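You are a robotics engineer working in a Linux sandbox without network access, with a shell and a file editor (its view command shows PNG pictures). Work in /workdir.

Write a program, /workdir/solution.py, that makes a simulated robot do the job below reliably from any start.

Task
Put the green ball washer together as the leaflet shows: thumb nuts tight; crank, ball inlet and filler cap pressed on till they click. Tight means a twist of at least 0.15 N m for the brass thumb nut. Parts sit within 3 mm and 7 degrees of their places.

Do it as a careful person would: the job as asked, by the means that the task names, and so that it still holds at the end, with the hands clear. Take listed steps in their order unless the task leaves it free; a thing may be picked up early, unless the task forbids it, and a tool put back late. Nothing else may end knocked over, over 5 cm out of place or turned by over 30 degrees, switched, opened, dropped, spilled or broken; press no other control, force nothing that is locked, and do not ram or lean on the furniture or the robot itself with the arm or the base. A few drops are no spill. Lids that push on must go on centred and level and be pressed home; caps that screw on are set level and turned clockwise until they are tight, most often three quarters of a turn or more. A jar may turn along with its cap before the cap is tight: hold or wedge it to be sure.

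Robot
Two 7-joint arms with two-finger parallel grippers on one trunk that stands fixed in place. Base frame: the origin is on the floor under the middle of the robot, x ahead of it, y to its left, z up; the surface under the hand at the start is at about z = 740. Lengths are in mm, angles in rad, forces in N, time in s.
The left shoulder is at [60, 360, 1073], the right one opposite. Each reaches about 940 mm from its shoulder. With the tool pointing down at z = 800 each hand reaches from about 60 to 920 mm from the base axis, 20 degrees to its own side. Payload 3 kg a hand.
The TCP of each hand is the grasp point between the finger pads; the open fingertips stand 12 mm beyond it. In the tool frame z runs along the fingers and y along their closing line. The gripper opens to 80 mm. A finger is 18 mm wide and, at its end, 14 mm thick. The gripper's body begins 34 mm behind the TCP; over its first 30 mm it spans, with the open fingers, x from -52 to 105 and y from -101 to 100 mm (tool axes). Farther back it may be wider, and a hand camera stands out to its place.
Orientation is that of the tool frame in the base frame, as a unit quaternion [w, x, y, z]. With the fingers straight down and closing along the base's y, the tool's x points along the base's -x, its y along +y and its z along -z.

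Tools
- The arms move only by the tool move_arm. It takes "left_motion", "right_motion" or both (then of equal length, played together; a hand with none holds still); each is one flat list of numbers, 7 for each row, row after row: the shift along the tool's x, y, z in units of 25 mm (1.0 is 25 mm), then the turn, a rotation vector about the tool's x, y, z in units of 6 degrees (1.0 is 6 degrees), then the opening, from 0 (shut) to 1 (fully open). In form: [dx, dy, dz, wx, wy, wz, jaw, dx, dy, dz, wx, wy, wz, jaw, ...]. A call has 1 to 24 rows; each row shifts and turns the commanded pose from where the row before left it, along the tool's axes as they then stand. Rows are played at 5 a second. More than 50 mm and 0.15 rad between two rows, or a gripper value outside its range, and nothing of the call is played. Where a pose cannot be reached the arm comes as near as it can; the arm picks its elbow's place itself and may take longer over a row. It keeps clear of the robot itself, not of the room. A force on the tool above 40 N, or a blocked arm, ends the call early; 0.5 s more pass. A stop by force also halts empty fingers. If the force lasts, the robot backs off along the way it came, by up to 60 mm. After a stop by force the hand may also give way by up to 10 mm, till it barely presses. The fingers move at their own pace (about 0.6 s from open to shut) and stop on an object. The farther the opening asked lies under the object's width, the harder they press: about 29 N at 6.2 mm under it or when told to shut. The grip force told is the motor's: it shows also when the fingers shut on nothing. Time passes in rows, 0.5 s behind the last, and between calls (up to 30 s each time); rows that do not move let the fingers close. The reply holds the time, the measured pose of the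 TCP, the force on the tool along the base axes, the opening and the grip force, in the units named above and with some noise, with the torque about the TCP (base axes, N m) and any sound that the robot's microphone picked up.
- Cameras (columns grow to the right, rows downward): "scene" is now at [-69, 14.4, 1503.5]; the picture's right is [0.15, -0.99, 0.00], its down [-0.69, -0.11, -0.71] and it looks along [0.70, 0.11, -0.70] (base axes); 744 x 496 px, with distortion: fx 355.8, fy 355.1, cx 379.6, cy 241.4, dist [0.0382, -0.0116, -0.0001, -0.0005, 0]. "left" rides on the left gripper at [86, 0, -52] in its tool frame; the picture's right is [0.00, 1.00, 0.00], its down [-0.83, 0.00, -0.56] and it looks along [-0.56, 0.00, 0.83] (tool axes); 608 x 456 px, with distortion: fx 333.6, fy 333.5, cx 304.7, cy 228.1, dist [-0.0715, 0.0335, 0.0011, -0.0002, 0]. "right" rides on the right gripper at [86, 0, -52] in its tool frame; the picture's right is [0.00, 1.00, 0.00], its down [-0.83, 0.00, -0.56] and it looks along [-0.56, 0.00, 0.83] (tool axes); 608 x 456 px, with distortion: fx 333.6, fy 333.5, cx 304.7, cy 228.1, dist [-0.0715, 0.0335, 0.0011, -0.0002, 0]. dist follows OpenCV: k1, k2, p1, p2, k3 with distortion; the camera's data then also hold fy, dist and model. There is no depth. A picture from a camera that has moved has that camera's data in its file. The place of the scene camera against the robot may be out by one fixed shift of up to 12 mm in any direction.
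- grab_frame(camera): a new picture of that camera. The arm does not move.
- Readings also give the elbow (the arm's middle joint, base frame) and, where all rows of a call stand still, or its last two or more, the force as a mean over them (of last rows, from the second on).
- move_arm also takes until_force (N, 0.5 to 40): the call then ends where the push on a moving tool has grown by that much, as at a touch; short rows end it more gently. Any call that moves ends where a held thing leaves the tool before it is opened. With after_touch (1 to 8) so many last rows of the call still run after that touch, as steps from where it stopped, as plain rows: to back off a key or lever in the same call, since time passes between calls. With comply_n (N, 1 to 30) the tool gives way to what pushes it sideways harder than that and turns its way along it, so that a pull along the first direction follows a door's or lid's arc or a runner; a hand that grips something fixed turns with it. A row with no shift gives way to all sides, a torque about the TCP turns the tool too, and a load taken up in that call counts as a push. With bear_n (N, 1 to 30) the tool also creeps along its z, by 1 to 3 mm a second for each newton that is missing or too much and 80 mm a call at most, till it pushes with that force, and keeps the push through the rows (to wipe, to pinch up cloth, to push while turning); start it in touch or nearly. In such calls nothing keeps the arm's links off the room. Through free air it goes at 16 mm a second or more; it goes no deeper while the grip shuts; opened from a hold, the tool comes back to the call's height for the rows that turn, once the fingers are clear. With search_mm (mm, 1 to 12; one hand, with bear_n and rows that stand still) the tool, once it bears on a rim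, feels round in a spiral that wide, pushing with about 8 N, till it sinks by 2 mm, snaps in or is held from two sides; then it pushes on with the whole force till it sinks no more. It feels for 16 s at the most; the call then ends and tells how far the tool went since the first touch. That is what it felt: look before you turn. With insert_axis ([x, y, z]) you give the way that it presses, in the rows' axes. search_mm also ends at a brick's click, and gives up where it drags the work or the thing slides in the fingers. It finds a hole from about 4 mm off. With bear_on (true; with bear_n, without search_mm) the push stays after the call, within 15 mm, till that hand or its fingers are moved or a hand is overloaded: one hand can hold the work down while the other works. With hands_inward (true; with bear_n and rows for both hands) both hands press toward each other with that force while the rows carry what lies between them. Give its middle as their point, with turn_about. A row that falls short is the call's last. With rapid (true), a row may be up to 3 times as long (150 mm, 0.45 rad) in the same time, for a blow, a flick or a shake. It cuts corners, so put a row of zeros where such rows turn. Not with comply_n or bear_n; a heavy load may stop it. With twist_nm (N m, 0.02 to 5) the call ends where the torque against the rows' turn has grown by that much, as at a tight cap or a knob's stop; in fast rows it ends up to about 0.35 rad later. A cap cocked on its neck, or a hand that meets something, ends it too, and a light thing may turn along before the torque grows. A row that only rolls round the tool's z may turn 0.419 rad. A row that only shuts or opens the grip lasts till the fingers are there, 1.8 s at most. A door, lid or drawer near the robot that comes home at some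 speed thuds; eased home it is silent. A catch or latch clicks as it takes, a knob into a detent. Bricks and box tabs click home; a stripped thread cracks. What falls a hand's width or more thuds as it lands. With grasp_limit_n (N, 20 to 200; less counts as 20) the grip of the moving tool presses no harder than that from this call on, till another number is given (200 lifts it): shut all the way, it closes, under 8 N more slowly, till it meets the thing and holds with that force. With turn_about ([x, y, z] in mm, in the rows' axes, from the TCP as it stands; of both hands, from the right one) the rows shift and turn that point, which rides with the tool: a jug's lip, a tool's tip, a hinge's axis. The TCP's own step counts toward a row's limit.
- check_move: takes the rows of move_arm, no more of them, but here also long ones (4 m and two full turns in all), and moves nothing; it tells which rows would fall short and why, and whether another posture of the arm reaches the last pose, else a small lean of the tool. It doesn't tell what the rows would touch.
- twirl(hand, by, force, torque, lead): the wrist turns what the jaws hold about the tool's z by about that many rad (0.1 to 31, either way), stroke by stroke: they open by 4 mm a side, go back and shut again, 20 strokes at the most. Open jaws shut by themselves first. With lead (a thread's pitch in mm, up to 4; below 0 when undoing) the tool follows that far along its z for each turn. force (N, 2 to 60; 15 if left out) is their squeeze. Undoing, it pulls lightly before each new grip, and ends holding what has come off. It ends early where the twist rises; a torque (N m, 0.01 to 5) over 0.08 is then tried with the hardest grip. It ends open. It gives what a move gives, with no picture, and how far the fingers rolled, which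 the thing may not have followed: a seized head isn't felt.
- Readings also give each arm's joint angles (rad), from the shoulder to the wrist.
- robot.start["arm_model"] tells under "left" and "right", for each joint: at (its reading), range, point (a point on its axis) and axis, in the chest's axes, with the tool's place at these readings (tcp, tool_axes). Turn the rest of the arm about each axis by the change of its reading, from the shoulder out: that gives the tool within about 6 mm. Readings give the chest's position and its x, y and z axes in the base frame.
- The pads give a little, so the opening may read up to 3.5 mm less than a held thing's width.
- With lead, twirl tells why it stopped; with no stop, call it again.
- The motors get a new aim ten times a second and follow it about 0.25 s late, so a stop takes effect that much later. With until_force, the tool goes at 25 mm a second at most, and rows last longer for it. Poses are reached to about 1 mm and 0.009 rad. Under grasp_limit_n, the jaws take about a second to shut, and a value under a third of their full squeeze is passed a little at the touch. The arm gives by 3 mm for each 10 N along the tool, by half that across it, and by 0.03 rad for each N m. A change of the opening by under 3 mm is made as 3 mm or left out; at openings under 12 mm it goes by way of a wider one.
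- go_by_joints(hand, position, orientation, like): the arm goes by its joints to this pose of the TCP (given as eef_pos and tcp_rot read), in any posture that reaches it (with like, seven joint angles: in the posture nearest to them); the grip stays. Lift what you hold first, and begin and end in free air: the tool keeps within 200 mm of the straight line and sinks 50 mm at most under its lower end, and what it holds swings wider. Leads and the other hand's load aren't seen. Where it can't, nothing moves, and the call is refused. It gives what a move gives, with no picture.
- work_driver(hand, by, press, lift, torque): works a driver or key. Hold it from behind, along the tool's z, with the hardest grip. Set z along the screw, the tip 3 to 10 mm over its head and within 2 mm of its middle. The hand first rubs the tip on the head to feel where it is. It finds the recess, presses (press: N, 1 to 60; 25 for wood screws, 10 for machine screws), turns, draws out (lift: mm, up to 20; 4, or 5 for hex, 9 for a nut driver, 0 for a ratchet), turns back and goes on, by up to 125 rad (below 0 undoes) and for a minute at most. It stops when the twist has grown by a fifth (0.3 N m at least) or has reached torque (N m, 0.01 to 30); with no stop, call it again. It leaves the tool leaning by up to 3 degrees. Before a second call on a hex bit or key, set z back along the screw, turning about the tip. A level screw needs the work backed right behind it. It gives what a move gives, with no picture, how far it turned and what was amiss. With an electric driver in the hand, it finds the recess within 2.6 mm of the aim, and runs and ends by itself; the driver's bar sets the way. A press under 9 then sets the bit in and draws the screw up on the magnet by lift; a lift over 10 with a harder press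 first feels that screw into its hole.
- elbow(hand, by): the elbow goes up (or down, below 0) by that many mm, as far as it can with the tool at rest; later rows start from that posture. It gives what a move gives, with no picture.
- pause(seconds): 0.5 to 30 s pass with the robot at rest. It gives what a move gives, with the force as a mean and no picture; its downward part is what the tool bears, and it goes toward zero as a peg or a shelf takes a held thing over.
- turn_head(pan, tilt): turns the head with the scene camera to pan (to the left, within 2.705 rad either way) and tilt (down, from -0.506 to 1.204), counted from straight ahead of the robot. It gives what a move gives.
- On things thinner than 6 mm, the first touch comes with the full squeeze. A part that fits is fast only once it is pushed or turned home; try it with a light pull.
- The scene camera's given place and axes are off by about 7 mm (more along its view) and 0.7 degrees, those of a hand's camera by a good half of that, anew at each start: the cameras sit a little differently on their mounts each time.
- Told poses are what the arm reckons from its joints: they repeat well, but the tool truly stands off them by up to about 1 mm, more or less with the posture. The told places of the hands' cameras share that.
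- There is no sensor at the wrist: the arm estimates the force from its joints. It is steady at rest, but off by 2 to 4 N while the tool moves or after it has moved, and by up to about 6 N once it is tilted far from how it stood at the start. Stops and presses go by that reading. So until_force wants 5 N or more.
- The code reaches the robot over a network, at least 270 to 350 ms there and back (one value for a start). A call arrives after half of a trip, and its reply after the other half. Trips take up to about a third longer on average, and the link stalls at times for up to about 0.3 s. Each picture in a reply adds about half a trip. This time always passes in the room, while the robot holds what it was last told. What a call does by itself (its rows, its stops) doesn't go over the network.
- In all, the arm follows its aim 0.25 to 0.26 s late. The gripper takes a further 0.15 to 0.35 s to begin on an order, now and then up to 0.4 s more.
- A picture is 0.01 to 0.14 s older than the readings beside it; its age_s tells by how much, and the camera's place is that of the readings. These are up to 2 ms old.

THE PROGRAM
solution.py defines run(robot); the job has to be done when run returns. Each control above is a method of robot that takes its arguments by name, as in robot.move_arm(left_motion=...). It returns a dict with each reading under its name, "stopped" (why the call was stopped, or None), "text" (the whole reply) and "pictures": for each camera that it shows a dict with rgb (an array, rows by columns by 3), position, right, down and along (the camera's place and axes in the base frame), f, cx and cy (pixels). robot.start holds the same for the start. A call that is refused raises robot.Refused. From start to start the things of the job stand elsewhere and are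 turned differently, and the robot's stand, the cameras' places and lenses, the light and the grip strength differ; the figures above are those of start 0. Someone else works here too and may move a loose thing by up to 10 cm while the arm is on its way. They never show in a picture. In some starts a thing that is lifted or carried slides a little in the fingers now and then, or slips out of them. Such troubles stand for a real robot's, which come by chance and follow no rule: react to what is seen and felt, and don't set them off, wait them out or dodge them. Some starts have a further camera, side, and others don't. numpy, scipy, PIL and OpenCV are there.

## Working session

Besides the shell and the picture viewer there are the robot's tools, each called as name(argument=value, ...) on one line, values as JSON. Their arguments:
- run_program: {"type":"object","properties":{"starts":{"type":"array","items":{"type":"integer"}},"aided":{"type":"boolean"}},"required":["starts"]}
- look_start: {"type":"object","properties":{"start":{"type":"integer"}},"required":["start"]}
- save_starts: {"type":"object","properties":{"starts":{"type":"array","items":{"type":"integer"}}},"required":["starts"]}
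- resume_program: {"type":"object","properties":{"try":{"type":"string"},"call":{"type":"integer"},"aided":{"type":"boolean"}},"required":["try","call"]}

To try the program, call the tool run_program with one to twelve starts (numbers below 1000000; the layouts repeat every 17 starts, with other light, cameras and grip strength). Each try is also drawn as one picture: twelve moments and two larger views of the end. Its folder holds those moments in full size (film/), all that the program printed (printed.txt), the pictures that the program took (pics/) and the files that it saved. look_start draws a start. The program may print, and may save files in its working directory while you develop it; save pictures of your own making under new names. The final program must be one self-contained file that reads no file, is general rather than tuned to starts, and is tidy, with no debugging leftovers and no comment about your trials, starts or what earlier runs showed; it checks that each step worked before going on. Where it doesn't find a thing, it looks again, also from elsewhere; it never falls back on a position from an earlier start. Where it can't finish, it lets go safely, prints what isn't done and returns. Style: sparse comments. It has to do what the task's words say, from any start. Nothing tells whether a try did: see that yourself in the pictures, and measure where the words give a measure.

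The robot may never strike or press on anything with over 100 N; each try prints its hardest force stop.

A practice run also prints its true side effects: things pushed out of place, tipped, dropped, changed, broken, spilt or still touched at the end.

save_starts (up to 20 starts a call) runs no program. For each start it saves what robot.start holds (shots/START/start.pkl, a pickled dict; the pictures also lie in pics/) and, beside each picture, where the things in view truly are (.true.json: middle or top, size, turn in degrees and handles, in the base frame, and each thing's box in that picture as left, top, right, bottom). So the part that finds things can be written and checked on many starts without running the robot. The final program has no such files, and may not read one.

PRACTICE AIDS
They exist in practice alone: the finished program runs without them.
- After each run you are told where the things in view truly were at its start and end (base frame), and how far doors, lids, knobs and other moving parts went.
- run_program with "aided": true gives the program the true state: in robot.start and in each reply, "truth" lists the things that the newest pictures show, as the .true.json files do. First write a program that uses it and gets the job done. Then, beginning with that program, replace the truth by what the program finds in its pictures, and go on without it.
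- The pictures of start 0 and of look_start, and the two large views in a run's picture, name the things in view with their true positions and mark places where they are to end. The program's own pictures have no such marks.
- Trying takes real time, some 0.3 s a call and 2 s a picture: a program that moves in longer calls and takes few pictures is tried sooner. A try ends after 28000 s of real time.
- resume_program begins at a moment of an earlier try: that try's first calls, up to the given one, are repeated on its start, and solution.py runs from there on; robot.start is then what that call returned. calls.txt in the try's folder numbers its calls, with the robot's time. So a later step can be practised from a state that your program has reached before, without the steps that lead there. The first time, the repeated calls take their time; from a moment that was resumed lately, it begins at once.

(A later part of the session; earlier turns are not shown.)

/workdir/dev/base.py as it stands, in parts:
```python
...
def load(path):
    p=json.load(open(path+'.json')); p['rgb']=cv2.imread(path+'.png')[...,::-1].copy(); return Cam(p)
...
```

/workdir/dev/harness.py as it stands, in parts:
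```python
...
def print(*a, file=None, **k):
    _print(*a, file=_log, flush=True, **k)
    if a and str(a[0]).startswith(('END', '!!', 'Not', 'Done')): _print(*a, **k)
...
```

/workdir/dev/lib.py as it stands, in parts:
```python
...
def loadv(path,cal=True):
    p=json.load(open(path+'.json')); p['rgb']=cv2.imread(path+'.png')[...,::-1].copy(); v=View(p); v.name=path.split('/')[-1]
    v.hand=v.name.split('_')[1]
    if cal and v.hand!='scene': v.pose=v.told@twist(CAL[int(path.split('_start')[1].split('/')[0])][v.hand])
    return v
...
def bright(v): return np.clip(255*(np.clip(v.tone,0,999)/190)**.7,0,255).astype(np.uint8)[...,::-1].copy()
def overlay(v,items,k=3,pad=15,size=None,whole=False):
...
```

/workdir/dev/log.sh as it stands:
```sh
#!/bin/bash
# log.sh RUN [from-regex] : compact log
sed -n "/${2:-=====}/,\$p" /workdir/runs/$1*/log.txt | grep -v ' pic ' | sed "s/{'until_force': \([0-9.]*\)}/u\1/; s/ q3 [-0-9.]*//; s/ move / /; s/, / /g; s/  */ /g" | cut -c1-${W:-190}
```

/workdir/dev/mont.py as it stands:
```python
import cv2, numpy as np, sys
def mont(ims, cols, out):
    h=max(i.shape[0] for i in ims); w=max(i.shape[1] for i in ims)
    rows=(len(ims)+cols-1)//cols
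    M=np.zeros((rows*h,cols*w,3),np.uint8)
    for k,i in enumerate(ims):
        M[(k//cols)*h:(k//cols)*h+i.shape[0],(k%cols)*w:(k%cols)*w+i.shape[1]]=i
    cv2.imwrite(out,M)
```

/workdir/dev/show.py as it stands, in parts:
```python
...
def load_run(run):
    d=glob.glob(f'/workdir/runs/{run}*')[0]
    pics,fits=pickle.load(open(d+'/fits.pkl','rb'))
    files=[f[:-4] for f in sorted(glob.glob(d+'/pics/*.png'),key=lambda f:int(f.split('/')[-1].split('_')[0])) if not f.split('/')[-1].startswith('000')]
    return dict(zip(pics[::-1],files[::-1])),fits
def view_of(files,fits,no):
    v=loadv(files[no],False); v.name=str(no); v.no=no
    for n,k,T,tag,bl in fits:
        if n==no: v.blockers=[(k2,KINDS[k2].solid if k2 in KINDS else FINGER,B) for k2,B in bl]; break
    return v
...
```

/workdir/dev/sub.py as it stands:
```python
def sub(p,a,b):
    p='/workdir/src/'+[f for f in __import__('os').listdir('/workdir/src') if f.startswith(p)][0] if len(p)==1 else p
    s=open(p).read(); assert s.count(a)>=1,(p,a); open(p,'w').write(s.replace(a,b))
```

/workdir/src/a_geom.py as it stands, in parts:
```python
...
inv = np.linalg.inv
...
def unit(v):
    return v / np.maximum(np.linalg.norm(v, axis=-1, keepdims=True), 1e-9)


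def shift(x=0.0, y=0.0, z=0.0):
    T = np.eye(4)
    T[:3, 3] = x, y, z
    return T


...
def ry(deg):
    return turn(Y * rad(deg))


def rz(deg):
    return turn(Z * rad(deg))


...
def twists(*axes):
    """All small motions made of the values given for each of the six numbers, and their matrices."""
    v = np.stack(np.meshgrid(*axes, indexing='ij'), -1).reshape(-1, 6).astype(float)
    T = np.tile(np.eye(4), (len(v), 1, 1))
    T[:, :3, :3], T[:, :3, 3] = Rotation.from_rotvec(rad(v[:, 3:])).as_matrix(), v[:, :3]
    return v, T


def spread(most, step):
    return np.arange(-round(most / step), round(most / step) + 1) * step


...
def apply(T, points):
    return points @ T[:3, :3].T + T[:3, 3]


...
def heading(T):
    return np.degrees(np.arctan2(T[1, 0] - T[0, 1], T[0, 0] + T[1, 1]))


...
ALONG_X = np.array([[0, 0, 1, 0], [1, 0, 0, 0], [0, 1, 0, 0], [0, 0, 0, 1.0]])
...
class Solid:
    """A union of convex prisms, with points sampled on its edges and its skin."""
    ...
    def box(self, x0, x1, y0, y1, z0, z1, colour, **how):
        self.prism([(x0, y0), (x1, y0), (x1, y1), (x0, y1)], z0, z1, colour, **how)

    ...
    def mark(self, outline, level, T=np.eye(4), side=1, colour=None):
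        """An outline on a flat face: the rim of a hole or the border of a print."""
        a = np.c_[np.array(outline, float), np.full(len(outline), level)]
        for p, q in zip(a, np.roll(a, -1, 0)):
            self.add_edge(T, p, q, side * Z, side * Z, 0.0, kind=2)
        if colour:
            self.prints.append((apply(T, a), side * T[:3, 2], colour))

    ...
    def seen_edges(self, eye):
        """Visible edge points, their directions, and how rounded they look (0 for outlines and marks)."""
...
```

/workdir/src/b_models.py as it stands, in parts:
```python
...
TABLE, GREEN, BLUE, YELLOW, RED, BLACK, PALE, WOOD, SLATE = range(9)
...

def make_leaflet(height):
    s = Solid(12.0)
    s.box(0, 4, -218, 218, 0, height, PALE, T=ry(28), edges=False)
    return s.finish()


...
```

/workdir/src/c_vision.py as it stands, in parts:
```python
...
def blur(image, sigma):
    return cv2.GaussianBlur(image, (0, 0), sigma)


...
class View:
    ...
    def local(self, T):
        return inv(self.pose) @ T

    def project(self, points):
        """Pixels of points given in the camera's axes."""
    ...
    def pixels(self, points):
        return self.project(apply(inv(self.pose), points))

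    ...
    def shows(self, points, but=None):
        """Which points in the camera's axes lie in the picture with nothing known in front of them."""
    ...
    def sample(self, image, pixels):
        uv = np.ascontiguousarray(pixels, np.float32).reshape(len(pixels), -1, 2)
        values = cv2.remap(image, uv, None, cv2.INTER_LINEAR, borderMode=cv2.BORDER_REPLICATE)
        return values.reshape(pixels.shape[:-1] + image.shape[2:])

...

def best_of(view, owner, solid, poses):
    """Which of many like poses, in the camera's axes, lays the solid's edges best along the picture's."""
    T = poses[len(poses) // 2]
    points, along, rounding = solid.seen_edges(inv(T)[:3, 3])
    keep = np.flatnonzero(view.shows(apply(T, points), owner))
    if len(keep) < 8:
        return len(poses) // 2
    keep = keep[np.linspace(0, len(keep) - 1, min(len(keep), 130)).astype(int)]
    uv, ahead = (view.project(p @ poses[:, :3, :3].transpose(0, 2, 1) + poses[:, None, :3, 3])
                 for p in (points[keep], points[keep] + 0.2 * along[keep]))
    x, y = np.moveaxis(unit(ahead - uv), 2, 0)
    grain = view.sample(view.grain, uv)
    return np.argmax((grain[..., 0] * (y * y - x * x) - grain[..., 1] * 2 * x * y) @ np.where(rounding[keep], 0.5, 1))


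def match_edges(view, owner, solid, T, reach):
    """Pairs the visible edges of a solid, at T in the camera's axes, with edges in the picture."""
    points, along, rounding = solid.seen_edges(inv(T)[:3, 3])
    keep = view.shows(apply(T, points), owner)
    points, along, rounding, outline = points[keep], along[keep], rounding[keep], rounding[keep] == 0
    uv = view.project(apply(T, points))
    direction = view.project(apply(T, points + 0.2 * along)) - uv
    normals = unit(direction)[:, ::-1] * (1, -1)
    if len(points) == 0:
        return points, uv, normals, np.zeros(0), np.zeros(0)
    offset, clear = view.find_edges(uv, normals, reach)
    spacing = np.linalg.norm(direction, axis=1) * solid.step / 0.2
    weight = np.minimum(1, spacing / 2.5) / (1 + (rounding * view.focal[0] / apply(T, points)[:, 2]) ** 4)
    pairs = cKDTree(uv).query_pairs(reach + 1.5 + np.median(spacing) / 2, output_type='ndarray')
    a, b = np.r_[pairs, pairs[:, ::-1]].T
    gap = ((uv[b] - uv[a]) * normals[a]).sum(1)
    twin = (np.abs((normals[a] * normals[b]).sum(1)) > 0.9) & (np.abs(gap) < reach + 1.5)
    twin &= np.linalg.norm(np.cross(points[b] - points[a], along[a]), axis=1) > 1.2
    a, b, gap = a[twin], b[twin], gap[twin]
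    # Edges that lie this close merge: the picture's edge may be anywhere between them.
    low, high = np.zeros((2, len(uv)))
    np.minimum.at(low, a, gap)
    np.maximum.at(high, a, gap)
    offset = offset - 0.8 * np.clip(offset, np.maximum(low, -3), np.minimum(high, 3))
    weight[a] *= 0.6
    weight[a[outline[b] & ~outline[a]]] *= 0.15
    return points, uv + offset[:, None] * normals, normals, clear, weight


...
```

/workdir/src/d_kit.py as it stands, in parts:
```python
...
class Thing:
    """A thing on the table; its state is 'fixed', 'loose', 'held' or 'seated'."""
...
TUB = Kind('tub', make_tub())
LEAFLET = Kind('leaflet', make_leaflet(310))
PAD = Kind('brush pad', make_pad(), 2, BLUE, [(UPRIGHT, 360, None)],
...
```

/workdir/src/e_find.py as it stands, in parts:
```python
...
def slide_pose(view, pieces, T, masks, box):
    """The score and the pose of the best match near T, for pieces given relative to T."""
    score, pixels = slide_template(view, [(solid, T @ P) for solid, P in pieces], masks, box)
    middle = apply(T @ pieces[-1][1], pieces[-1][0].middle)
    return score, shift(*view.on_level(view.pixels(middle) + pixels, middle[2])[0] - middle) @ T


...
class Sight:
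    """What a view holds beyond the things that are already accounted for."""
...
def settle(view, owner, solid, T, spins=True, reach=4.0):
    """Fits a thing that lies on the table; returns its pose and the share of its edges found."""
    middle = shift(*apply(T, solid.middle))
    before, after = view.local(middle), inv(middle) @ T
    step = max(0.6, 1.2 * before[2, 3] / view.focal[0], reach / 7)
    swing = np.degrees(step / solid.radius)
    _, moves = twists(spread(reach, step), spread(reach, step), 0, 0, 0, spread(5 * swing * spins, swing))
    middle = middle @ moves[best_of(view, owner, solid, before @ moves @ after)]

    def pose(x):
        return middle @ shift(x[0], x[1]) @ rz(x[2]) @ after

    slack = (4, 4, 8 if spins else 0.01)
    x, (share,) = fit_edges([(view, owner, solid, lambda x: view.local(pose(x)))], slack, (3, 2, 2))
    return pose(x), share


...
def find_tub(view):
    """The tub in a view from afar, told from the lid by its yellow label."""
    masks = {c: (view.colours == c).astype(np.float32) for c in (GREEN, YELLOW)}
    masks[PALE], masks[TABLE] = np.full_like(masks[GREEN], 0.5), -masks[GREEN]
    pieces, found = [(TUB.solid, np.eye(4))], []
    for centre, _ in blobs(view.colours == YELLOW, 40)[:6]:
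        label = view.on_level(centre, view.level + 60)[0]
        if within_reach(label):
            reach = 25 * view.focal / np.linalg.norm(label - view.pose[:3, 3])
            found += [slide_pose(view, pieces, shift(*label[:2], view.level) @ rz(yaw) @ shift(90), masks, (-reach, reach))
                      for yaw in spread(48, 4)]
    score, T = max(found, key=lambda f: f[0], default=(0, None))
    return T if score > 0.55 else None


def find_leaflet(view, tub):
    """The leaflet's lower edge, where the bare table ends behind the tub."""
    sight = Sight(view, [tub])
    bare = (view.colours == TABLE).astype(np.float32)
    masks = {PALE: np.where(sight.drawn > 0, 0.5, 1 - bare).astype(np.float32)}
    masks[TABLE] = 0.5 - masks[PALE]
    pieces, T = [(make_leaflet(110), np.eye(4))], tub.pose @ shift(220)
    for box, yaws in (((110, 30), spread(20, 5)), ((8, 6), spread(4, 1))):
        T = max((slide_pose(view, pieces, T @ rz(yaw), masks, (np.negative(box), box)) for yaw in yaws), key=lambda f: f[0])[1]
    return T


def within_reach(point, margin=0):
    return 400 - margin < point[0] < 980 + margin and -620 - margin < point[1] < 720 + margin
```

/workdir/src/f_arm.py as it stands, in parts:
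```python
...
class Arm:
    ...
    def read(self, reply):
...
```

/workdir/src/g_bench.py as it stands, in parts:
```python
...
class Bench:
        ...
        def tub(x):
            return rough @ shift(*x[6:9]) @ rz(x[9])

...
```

View /workdir/v/b.png

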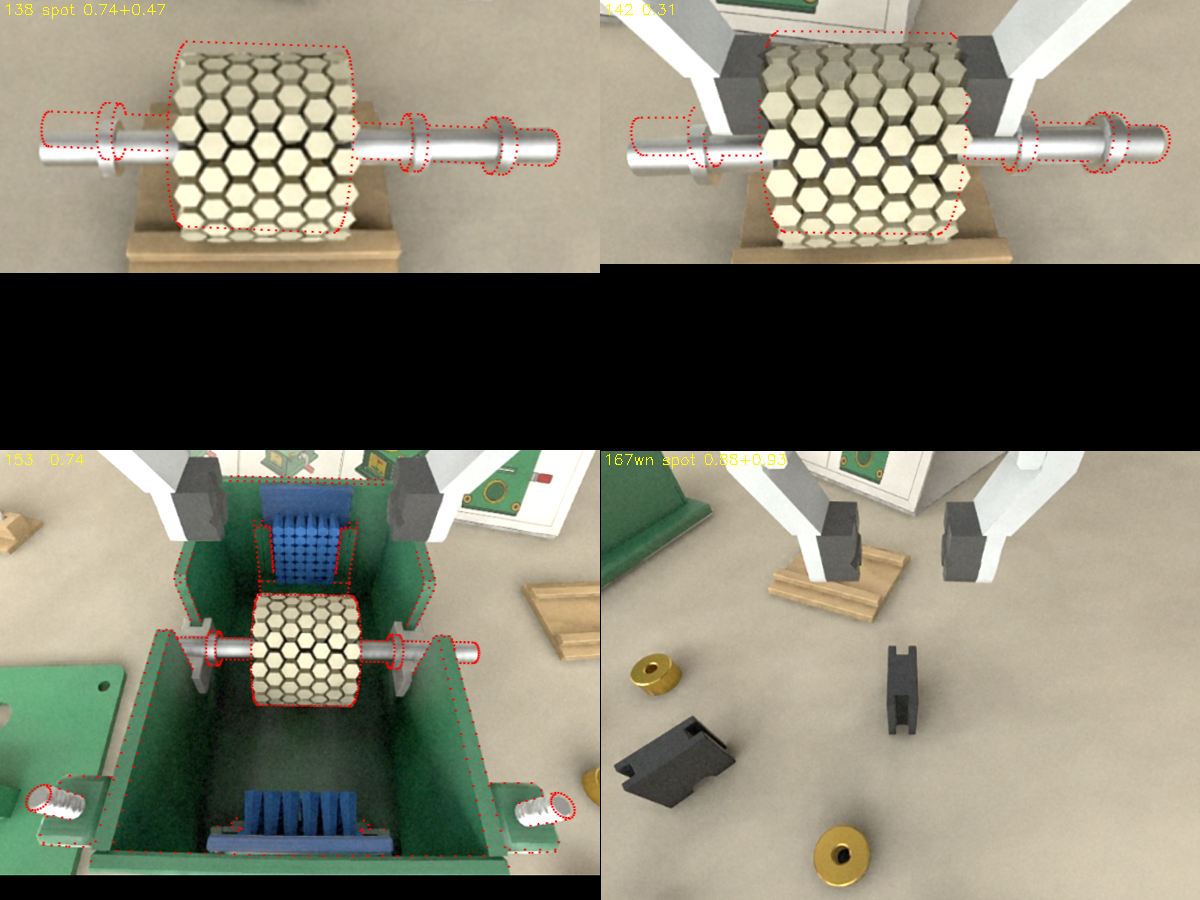

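View /workdir/v/a.png

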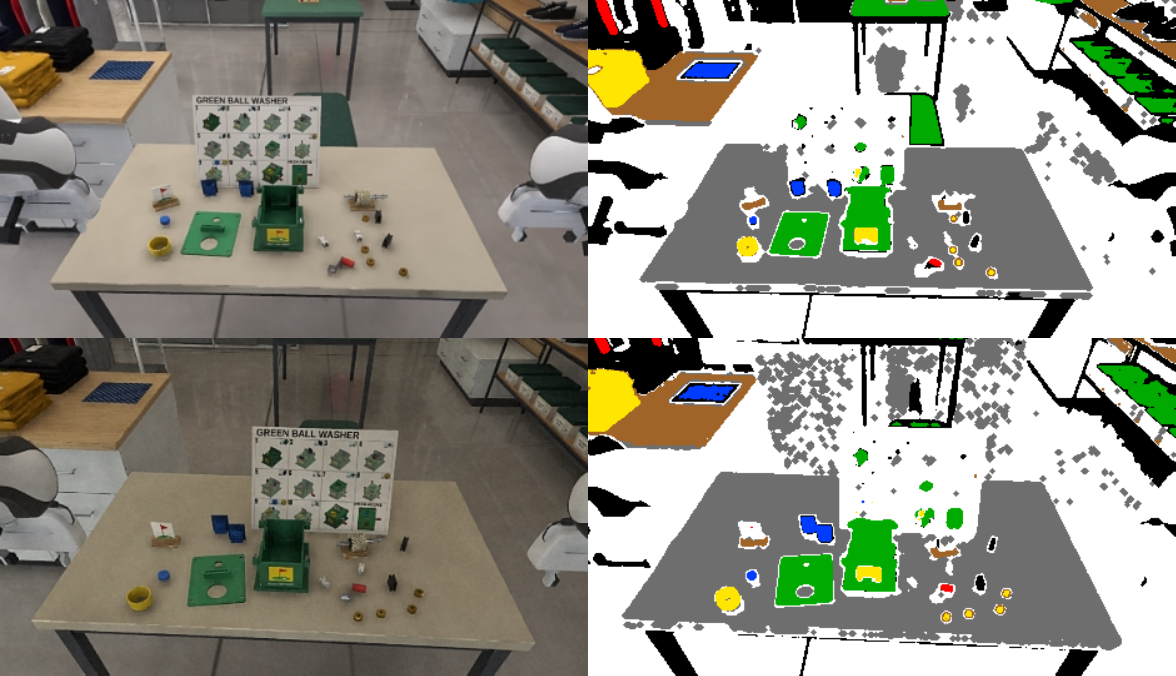

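```bash
cd /workdir; export OMP_NUM_THREADS=1 OPENBLAS_NUM_THREADS=1; W=230 dev/log.sh 024_start7 "===== near brush" | head -24; grep " pic " runs/024_start7/log.txt | sed -n 18,28p | tr '\n' ' '; ls runs/024_start7/film
```

```text
===== near brush pad
PLAN near brush pad 0.4s cost 12.5 left w50 from [854.9 381.4 740.7 | 0.0 0.0 -16.5] to [637.6 148.6 779.2 | -0.0 -0.0 -179.8] direct True tool [854.9 381.4 800.2 | -1.4 -9.9 -16.5] -> [637.6 148.6 838.7 | -15.7 -0.0 -179.1]
 #57 124s l n10 [854.9 381.3 845.3] F[-0.1 -0.4 0.2] o62.1 g0.0 
 spot brush pad [848.3 383.3 770.7] yaw -17 0.91+0.62 vis 1.00 range 138
 observe 0.2s +brush pad 
 #59 126s l n1 [854.9 381.1 845.4] F[-0.1 -0.1 0.0] o62.1 g0.1 
 #60 129s l n10 [854.8 380.9 800.9] F[-0.2 0.1 0.1] o62.1 g0.0 u10 
 #61 131s l n1 [854.7 381.0 800.8] F[-0.2 0.3 0.0] o49.1 g37.0 
 fit brush pad [-0.2 -0.5 -0.0 | -0.1 -0.0 -0.1] share 0.46 like 0.97
 #63 134s l n10 [854.5 381.0 870.8] F[-0.8 0.7 -1.5] o49.1 g37.2 
 fit brush pad [0.0 -0.0 0.0 | -0.0 -0.1 -0.0] share 0.46 like 0.93
 #65 137s l n24 [845.8 370.5 931.5] F[0.5 1.7 -0.5] o22.5 g0.0 heard: thud stopped in row 8 (left hand): the held thing left the tool; the commanded pose is now the measured one
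TROUBLE the brush pad slipped out of the fingers
 #66 139s l n5 [845.7 370.3 961.1] F[-0.4 0.7 -1.1] o0.0 g27.8 
 #67 141s l n7 [800.8 379.1 922.4] F[0.1 -0.3 0.8] o0.0 g28.2 
 spot brush pad [928.8 365.1 770.7] yaw 178 0.49+0.65 vis 0.28 range 295
 observe 0.3s cap0.5 sign0.9 
 #69 145s l n12 [836.4 396.8 886.1] F[-1.5 0.4 0.4] o0.0 g28.3 
 spot brush pad [923.9 378.9 770.7] yaw 130 0.59+0.44 vis 1.00 range 230
 observe 0.3s cap0.9 
 #71 151s l n24 [826.1 354.5 885.7] F[0.7 0.9 -0.6] o0.0 g28.0 
 observe 0.3s cap0.0 
 #73 155s l n12 [602.8 404.8 940.1] F[0.5 0.7 0.0] o0.0 g28.9 
 observe 0.1s lid0.5 inle0.2 
  #43 pic left   #46 pic left   #56 pic left   #58 pic left   #62 pic left   #64 pic left   #68 pic left   #70 pic left   #72 pic left   #74 pic left   #76 pic left 00_0s.png
01_22s.png
02_63s.png
03_88s.png
04_116s.png
05_151s.png
06_217s.png
07_272s.png
08_341s.png
09_427s.png
10_591s.png
11_684s.png
```

```bash
cd /workdir; export OMP_NUM_THREADS=1 OPENBLAS_NUM_THREADS=1; python3 dev/show.py 024_start7 68wn 70wn;
```

```text
(no output)
```

View /workdir/v/a.png

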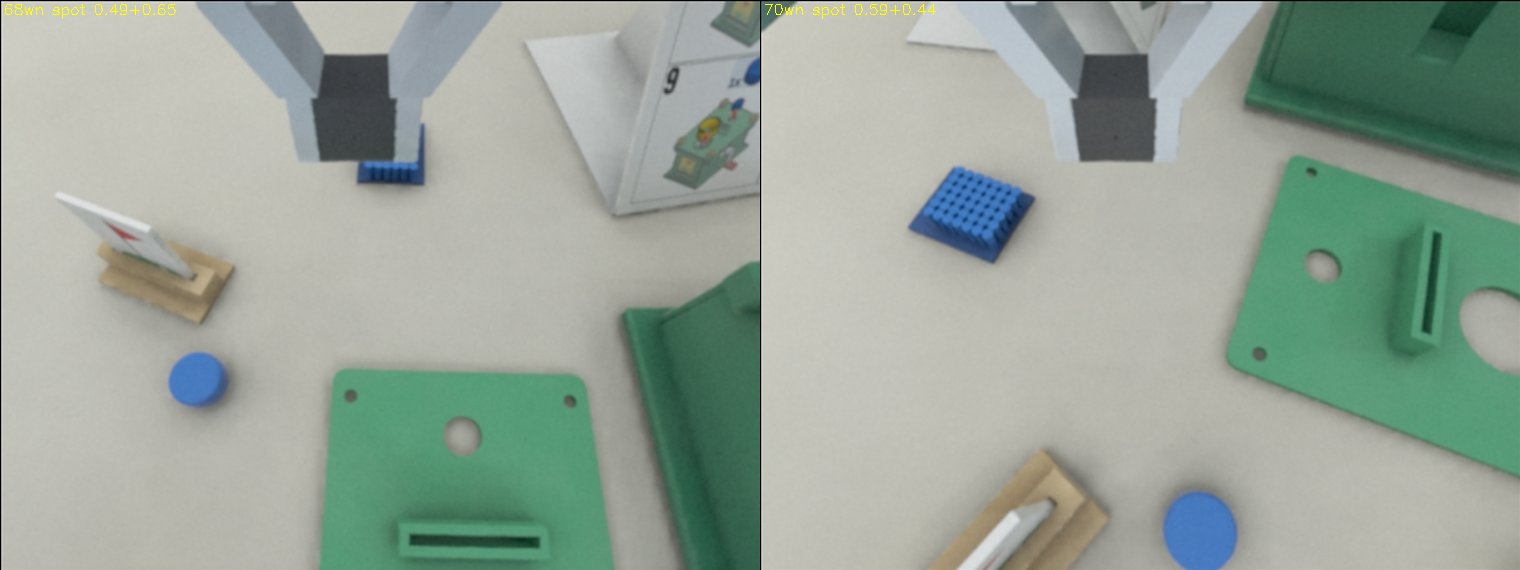

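```bash
cd /workdir; grep -l "left the tool" runs/*/log.txt runs/*/printed.txt 2>/dev/null; head -c 1500 runs/017*/log.txt; echo; grep -n "" runs/017*/calls.txt | sed -n 55,75p | cut -c1-200; cat runs/024_start7/calls.txt | sed -n 62,67p | cut -c1-200
```

```text
runs/018_start0/log.txt
runs/022_start0/log.txt
runs/024_start3/log.txt
runs/024_start7/log.txt
PLAN lid 0.1s cost 0.5 left w70.6 from [641.5 257.3 740.1 | 0.0 0.0 -0.8] to [718.9 49.2 839.1 | 0.0 0.0 -0.1] direct True tool [647.5 257.2 760.1 | -0.0 -0.0 -0.8] -> [724.9 49.2 859.1 | -0.0 -0.0 -0.1]
  #195 433s move r n24 [534.8, -519.9, 1062.4] F[-1.7, 0.3, -0.1] o19.9 g0.0 q3 -0.2  
  #196 436s move l n13 [687.4, 0.5, 827.5] F[-2.1, 0.2, 0.0] o80.1 g0.1 q3 0.2  stops so far: 1, the hardest at 40 N stopped in row 12 (left hand): the force on the tool passed its limit at 40 N (the readings are from after the stop); the commanded pose is now the measured one
the arm did not get there
PLAN lid 0.0s cost 0.5 left w70.6 from [641.5 257.3 740.1 | 0.0 0.0 -0.8] to [718.9 49.2 839.1 | 0.0 0.0 -0.1] direct True tool [647.5 257.2 760.1 | -0.0 -0.0 -0.8] -> [724.9 49.2 859.1 | -0.0 -0.0 -0.1]
  #197 442s move l n21 [647.9, 258.4, 900.1] F[-1.0, -0.9, -0.5] o80.1 g0.0 q3 -0.1  stops so far: 1, the hardest at 40 N
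  #198 445s move l n12 [648.2, 258.3, 841.7] F[-1.7, -0.4, -0.4] o80.1 g0.1 q3 -0.1 {'until_force': 12.0} stops so far: 1, the hardest at 40 N
  #199 pic left
     spot lid [636.9 257.6 752.6] yaw -1 0.74+0.56 vis 0.93 range 161
     observe 0.4s cap1.9 +lid 
  #200 447s move l n1 [644.3, 258.7, 841.8] F[-1.3, -0.2, -0.6] o80.1 g0.1 q3 -0.1  stops so far: 1, the hardest at 40 N
  #201 452s move l n17 [643.9, 258.8, 760.3] F[-0.4, -1.6, 1.2] o80.1 g0.1 q3 -0.1 {'until_force': 10} stops so far: 1, the hardest at 40 N
  #202 454s move l n1 [643.8, 258.8, 760.5] F[-0.8, -0.7, 
55:55 128.4 s move_arm
56:56 131.2 s move_arm
57:57 133.3 s move_arm
58:58 136.0 s move_arm
59:59 136.4 s grab_frame
60:60 142.3 s move_arm
61:61 143.6 s move_arm
62:62 145.3 s move_arm
63:63 145.7 s grab_frame
64:64 147.2 s move_arm
65:65 148.7 s move_arm
66:66 151.6 s move_arm
67:67 153.1 s move_arm
68:68 156.0 s move_arm
69:69 156.4 s grab_frame
70:70 163.1 s move_arm
71:71 167.2 s move_arm
72:72 167.6 s grab_frame
73:73 169.4 s move_arm
74:74 173.8 s move_arm
75:75 175.3 s move_arm
62 131.0 s grab_frame
63 134.0 s move_arm
64 134.2 s grab_frame
65 136.8 s move_arm
66 138.6 s move_arm
67 140.8 s move_arm
```

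```bash
cd /workdir; export OMP_NUM_THREADS=1 OPENBLAS_NUM_THREADS=1; python3 - <<'EOF'
import sys; sys.argv=['x']
exec(open('/workdir/dev/show.py').read().split("if __name__")[0])
files,fits=load_run('024_start3')
ims=[]
for no in (176,183,190):
    v=view_of(files,fits,no); im=bright(v)[::-1,::-1][100:300,100:400]; ims.append(cv2.resize(im,None,fx=2,fy=2,interpolation=cv2.INTER_CUBIC))
files,fits=load_run('024_start1')
v=view_of(files,fits,167); im=bright(v)[::-1,::-1][100:300,100:400]; ims.append(cv2.resize(im,None,fx=2,fy=2,interpolation=cv2.INTER_CUBIC))
mont(ims,2,'/workdir/v/a.png')
EOF
W=150 dev/log.sh 024_start3 "#174" | head -14
```

```text
 #174 376s r n14 [719.5 -1.8 885.3] F[0.0 -0.1 1.0] o13.7 g39.6 
 #175 378s r n2 [719.9 -2.2 878.7] F[-1.1 1.5 3.3] o13.7 g38.9 u12.0 
 fit upper bearing [-0.2 0.0 -0.0 | -0.0 0.2 -0.0] share 0.83 like 0.98
 washer [-0.09 0.06 0.04] [0.72]
 #177 379s r n2 [720.1 -1.8 871.7] F[-0.5 0.9 2.7] o13.7 g38.4 
 #178 381s r n3 [720.3 -2.4 872.0] F[-0.6 1.7 2.1] o13.7 g39.7 
 #179 383s r n7 [720.3 -2.1 839.1] F[-1.5 0.7 6.4] o13.7 g39.3 u8 stopped in row 7 (right hand): TOUCH
 rise 0.0 left 3.0
 #180 388s r n3 [719.3 -3.1 839.4] F[0.1 0.8 1.6] o13.7 g38.9 {'bear_n': 8 'search_mm': 3 'insert_axis': [0.004046143245462707 0.0012648481740403026 0
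 #181 389s r n1 [719.4 -3.0 839.2] F[-1.9 -0.2 6.1] o13.7 g38.7 u8 
 SEARCHED [-1.04 -0.63 3.09]
 #182 392s r n9 [720.4 -2.4 878.4] F[0.6 0.4 0.0] o13.7 g39.1 
 fit upper bearing [0.0 -0.0 -0.0 | 0.0 -0.0 -0.1] share 0.81 like 0.98
 washer [-0.47 -0.44 -0.22] [0.69]
```

View /workdir/v/a.png

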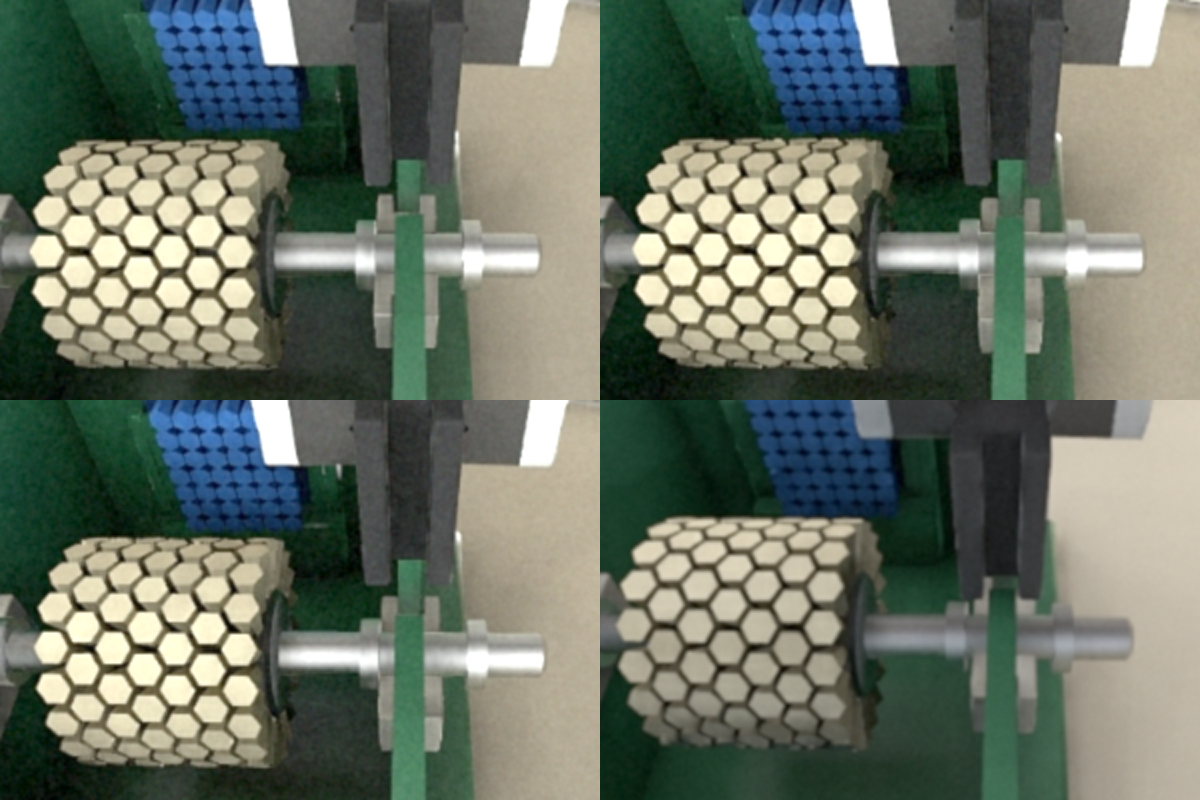

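```bash
cd /workdir; export OMP_NUM_THREADS=1 OPENBLAS_NUM_THREADS=1; cat > dev/q3.py <<'EOF'
exec(open('/workdir/dev/lib.py').read())
def P6(T): return f"[{T[0,3]:.0f} {T[1,3]:.0f} {heading(T):.0f}]"
for st in (1,8,3):
    f=sorted(glob.glob(f'/workdir/runs/024_start{st}/pics/*scene.png'))[1]
    v=loadv(f[:-4],False); tub=Thing(TUB,find_tub(v),'fixed'); print(st,P6(tub.pose),P6(find_leaflet(v,tub)))
    sight = Sight(v, [tub])
    bare = (v.colours == TABLE).astype(np.float32)
    masks = {PALE: np.where(sight.drawn > 0, 0.5, 1 - bare).astype(np.float32)}
    masks[TABLE] = 0.5 - masks[PALE]
    pieces, T = [(make_leaflet(110), np.eye(4))], tub.pose @ shift(220)
    for yaw in (-10,0,10):
        s,R=slide_pose(v, pieces, T @ rz(yaw), masks, ((-110,-30), (110,30))); print('  ',yaw,round(s,2),P6(R))
EOF
python3 dev/q3.py
```

```text
1 [716 46 0] [1196 -395 3]
   -10 0.82 [912 138 -10]
   0 0.95 [1209 -366 0]
   10 0.88 [1194 -377 10]
8 [720 57 0] [777 332 8]
   -10 0.79 [873 -49 -10]
   0 0.79 [862 -50 0]
   10 0.81 [766 356 10]
3 [727 41 0] [937 10 -12]
   -10 1.01 [937 10 -10]
   0 0.87 [916 3 0]
   10 0.8 [886 -16 10]
```

```bash
cd /workdir; export OMP_NUM_THREADS=1 OPENBLAS_NUM_THREADS=1; python3 - <<'EOF'
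exec(open('/workdir/dev/sub.py').read())
s=open('/workdir/src/c_vision.py').read()
a=s.index("def best_of("); b=s.index("def match_edges(")
s=s[:a]+'''def edge_scores(view, owner, solid, poses):
    """How well each of many like poses, in the camera's axes, lays the solid's edges along the picture's."""
    T = poses[len(poses) // 2]
    points, along, rounding = solid.seen_edges(inv(T)[:3, 3])
    keep = np.flatnonzero(view.shows(apply(T, points), owner))
    if len(keep) < 8:
        return -np.abs(np.arange(len(poses)) - len(poses) // 2)
    keep = keep[np.linspace(0, len(keep) - 1, min(len(keep), 130)).astype(int)]
    uv, ahead = (view.project(p @ poses[:, :3, :3].transpose(0, 2, 1) + poses[:, None, :3, 3])
                 for p in (points[keep], points[keep] + 0.2 * along[keep]))
    x, y = np.moveaxis(unit(ahead - uv), 2, 0)
    grain, weight = view.sample(view.grain, uv), np.where(rounding[keep], 0.5, 1)
    return (grain[..., 0] * (y * y - x * x) - grain[..., 1] * 2 * x * y) @ weight / weight.sum()


'''+s[b:]
open('/workdir/src/c_vision.py','w').write(s)
sub('e',"""    swing = np.degrees(step / solid.radius)
    _, moves = twists(spread(reach, step), spread(reach, step), 0, 0, 0, spread(5 * swing * spins, swing))
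    middle = middle @ moves[best_of(view, owner, solid, before @ moves @ after)]
""","""    swing = np.degrees(1.5 * step / solid.radius)
    moves = twists(spread(reach, step), spread(reach, step), 0, 0, 0, spread(max(7, 3 * swing) * spins, swing))
    middle = middle @ moves[edge_scores(view, owner, solid, before @ moves @ after).argmax()]
""")
sub('a','''    """All small motions made of the values given for each of the six numbers, and their matrices."""''','''    """All small motions made of the values given for each of the six numbers."""''')
sub('a',"    return v, T\n","    return T\n")
s=open('/workdir/src/e_find.py').read()
a=s.index("def find_leaflet("); b=s.index("def within_reach(")
s=s[:a]+'''def find_leaflet(view, tub):
    """The leaflet behind the tub, by its outline and by the bare table on either side of it."""
    bare = blur((view.colours == TABLE).astype(np.float32), 1.5)
    beside = apply(ry(28), np.array([(0, y, z) for y in (-235, 235) for z in (10, 30, 50)]))
    within = apply(ry(28), np.array([(0, y, z) for y in np.linspace(-205, 205, 12) for z in (15, 60)]))
    found = []
    for yaw in spread(20, 2):
        poses = tub.pose @ shift(220) @ twists(spread(70, 4), spread(300, 5), 0, 0, 0, yaw)
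        sides = [view.sample(bare, view.pixels(points @ poses[0, :3, :3].T + poses[:, None, :3, 3])).mean(1) for points in (beside, within)]
        score = edge_scores(view, None, LEAFLET.solid, view.local(poses)) + 0.2 * sides[0] - 0.4 * sides[1]
        found.append((score.max(), poses[score.argmax()]))
    return max(found, key=lambda f: f[0])[1]


'''+s[b:]
open('/workdir/src/e_find.py','w').write(s)
sub('b',"""def make_leaflet(height):
    s = Solid(12.0)
    s.box(0, 4, -218, 218, 0, height, PALE, T=ry(28), edges=False)
""","""def make_leaflet():
    s = Solid(12.0)
    s.box(0, 4, -218, 218, 0, 310, PALE, T=ry(28), edges=False)
    s.mark([(-218, 0), (218, 0), (218, 310), (-218, 310)], 0, ry(28) @ ALONG_X, side=-1)
""")
sub('d',"make_leaflet(310)","make_leaflet()")
EOF
grep -n "best_of\|twists(" src/*.py dev/harness.py; cat > dev/q3.py <<'EOF'
exec(open('/workdir/dev/lib.py').read())
def P6(T): return f"[{T[0,3]:.0f} {T[1,3]:.0f} {heading(T):.0f}]"
L=pickle.load(open('/workdir/dev/leaflets.pkl','rb'))
ims=[]
fs=[sorted(glob.glob(f'/workdir/runs/{r}/pics/*scene.png'))[1] for r in ('024_start1','024_start8','024_start3','024_start7','018_start0','012_start9')]+[f'/workdir/shots/{s}/pics/000_scene.png' for s in (2,4,5,6,10,11,12,13,14,15,16)]
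for f in fs:
    v=loadv(f[:-4],False); T=find_tub(v)
    if T is None: print(f,'no tub'); continue
    t0=time.time(); tub=Thing(TUB,T,'fixed'); l=find_leaflet(v,tub); print(f.split('/')[3],P6(tub.pose),P6(l),round(time.time()-t0,1))
    ims.append(overlay(v,[(LEAFLET.solid,v.local(l))],size=230)[::-1,::-1].copy())
mont(ims,6,'/workdir/v/a.png')
EOF
python3 dev/q3.py
```

```text
src/a_geom.py:53:def twists(*axes):
src/e_find.py:93:    moves = twists(spread(reach, step), spread(reach, step), 0, 0, 0, spread(max(7, 3 * swing) * spins, swing))
src/e_find.py:182:        poses = tub.pose @ shift(220) @ twists(spread(70, 4), spread(300, 5), 0, 0, 0, yaw)
024_start1 [716 46 0] [940 146 -6] 1.7
024_start8 [720 57 0] [880 -48 0] 1.7
024_start3 [727 41 0] [927 6 -14] 1.5
024_start7 [727 164 0] [939 14 10] 1.7
018_start0 [728 59 0] [912 -61 12] 1.6
012_start9 [733 145 0] [965 250 -4] 1.8
2 [728 44 0] [928 -36 2] 2.0
4 [737 50 0] [917 120 12] 2.3
5 [738 40 0] [962 -75 4] 2.1
6 [718 54 0] [954 -66 -4] 2.1
10 [701 50 0] [877 -85 -2] 1.7
11 [717 66 4] [886 8 6] 1.5
12 [714 128 0] [922 113 2] 1.7
13 [702 55 0] [858 115 4] 1.8
14 [704 152 0] [908 217 14] 2.2
15 [731 42 0] [935 157 -8] 1.9
16 [729 42 0] [945 -8 4] 1.9
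```

View /workdir/v/a.png

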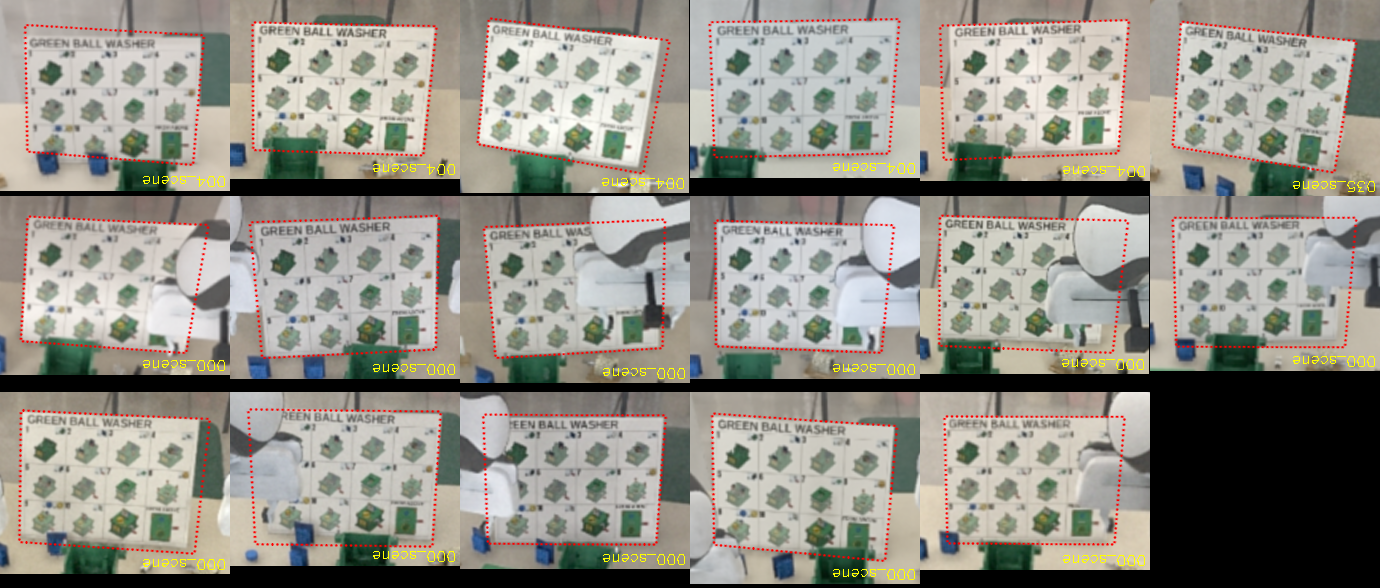

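```bash
cd /workdir; ls; ls src dev runs; wc -l src/*.py
```

```text
dev
pics
runs
shots
solution.py
src
src_bak1
start0
v
dev:
ba.py
base.py
build.py
dims.py
ex1.py
harness.py
inhand.py
kin.py
leaflets.pkl
lib.py
log.sh
mont.py
motion.py
q1.py
q2.py
q3.py
show.py
src_old
sub.py
t.py
t2.py
tools.py
tp.py
truth.py
x1.py
x2.py
x3.py
x4.py
x5.py
x6.py
x7.py
x8.py

runs:
002_start1
003_start0
004_start0
005_start0
006_start7
007_start0
008_start0
009_start0
010_start0
010_start7
011_start0
012_start9
013_start0
014_start0
015_start0
016_start0
017_start0
018_start0
019_start0
020_start0
021_start0
022_start0
023_start0
024_start1
024_start3
024_start7
024_start8

src:
a_geom.py
b_models.py
c_vision.py
d_kit.py
e_find.py
f_arm.py
g_bench.py
h_plan.py
i_job.py
  237 src/a_geom.py
  138 src/b_models.py
  216 src/c_vision.py
  110 src/d_kit.py
  192 src/e_find.py
  191 src/f_arm.py
  245 src/g_bench.py
  116 src/h_plan.py
  254 src/i_job.py
 1699 total
```

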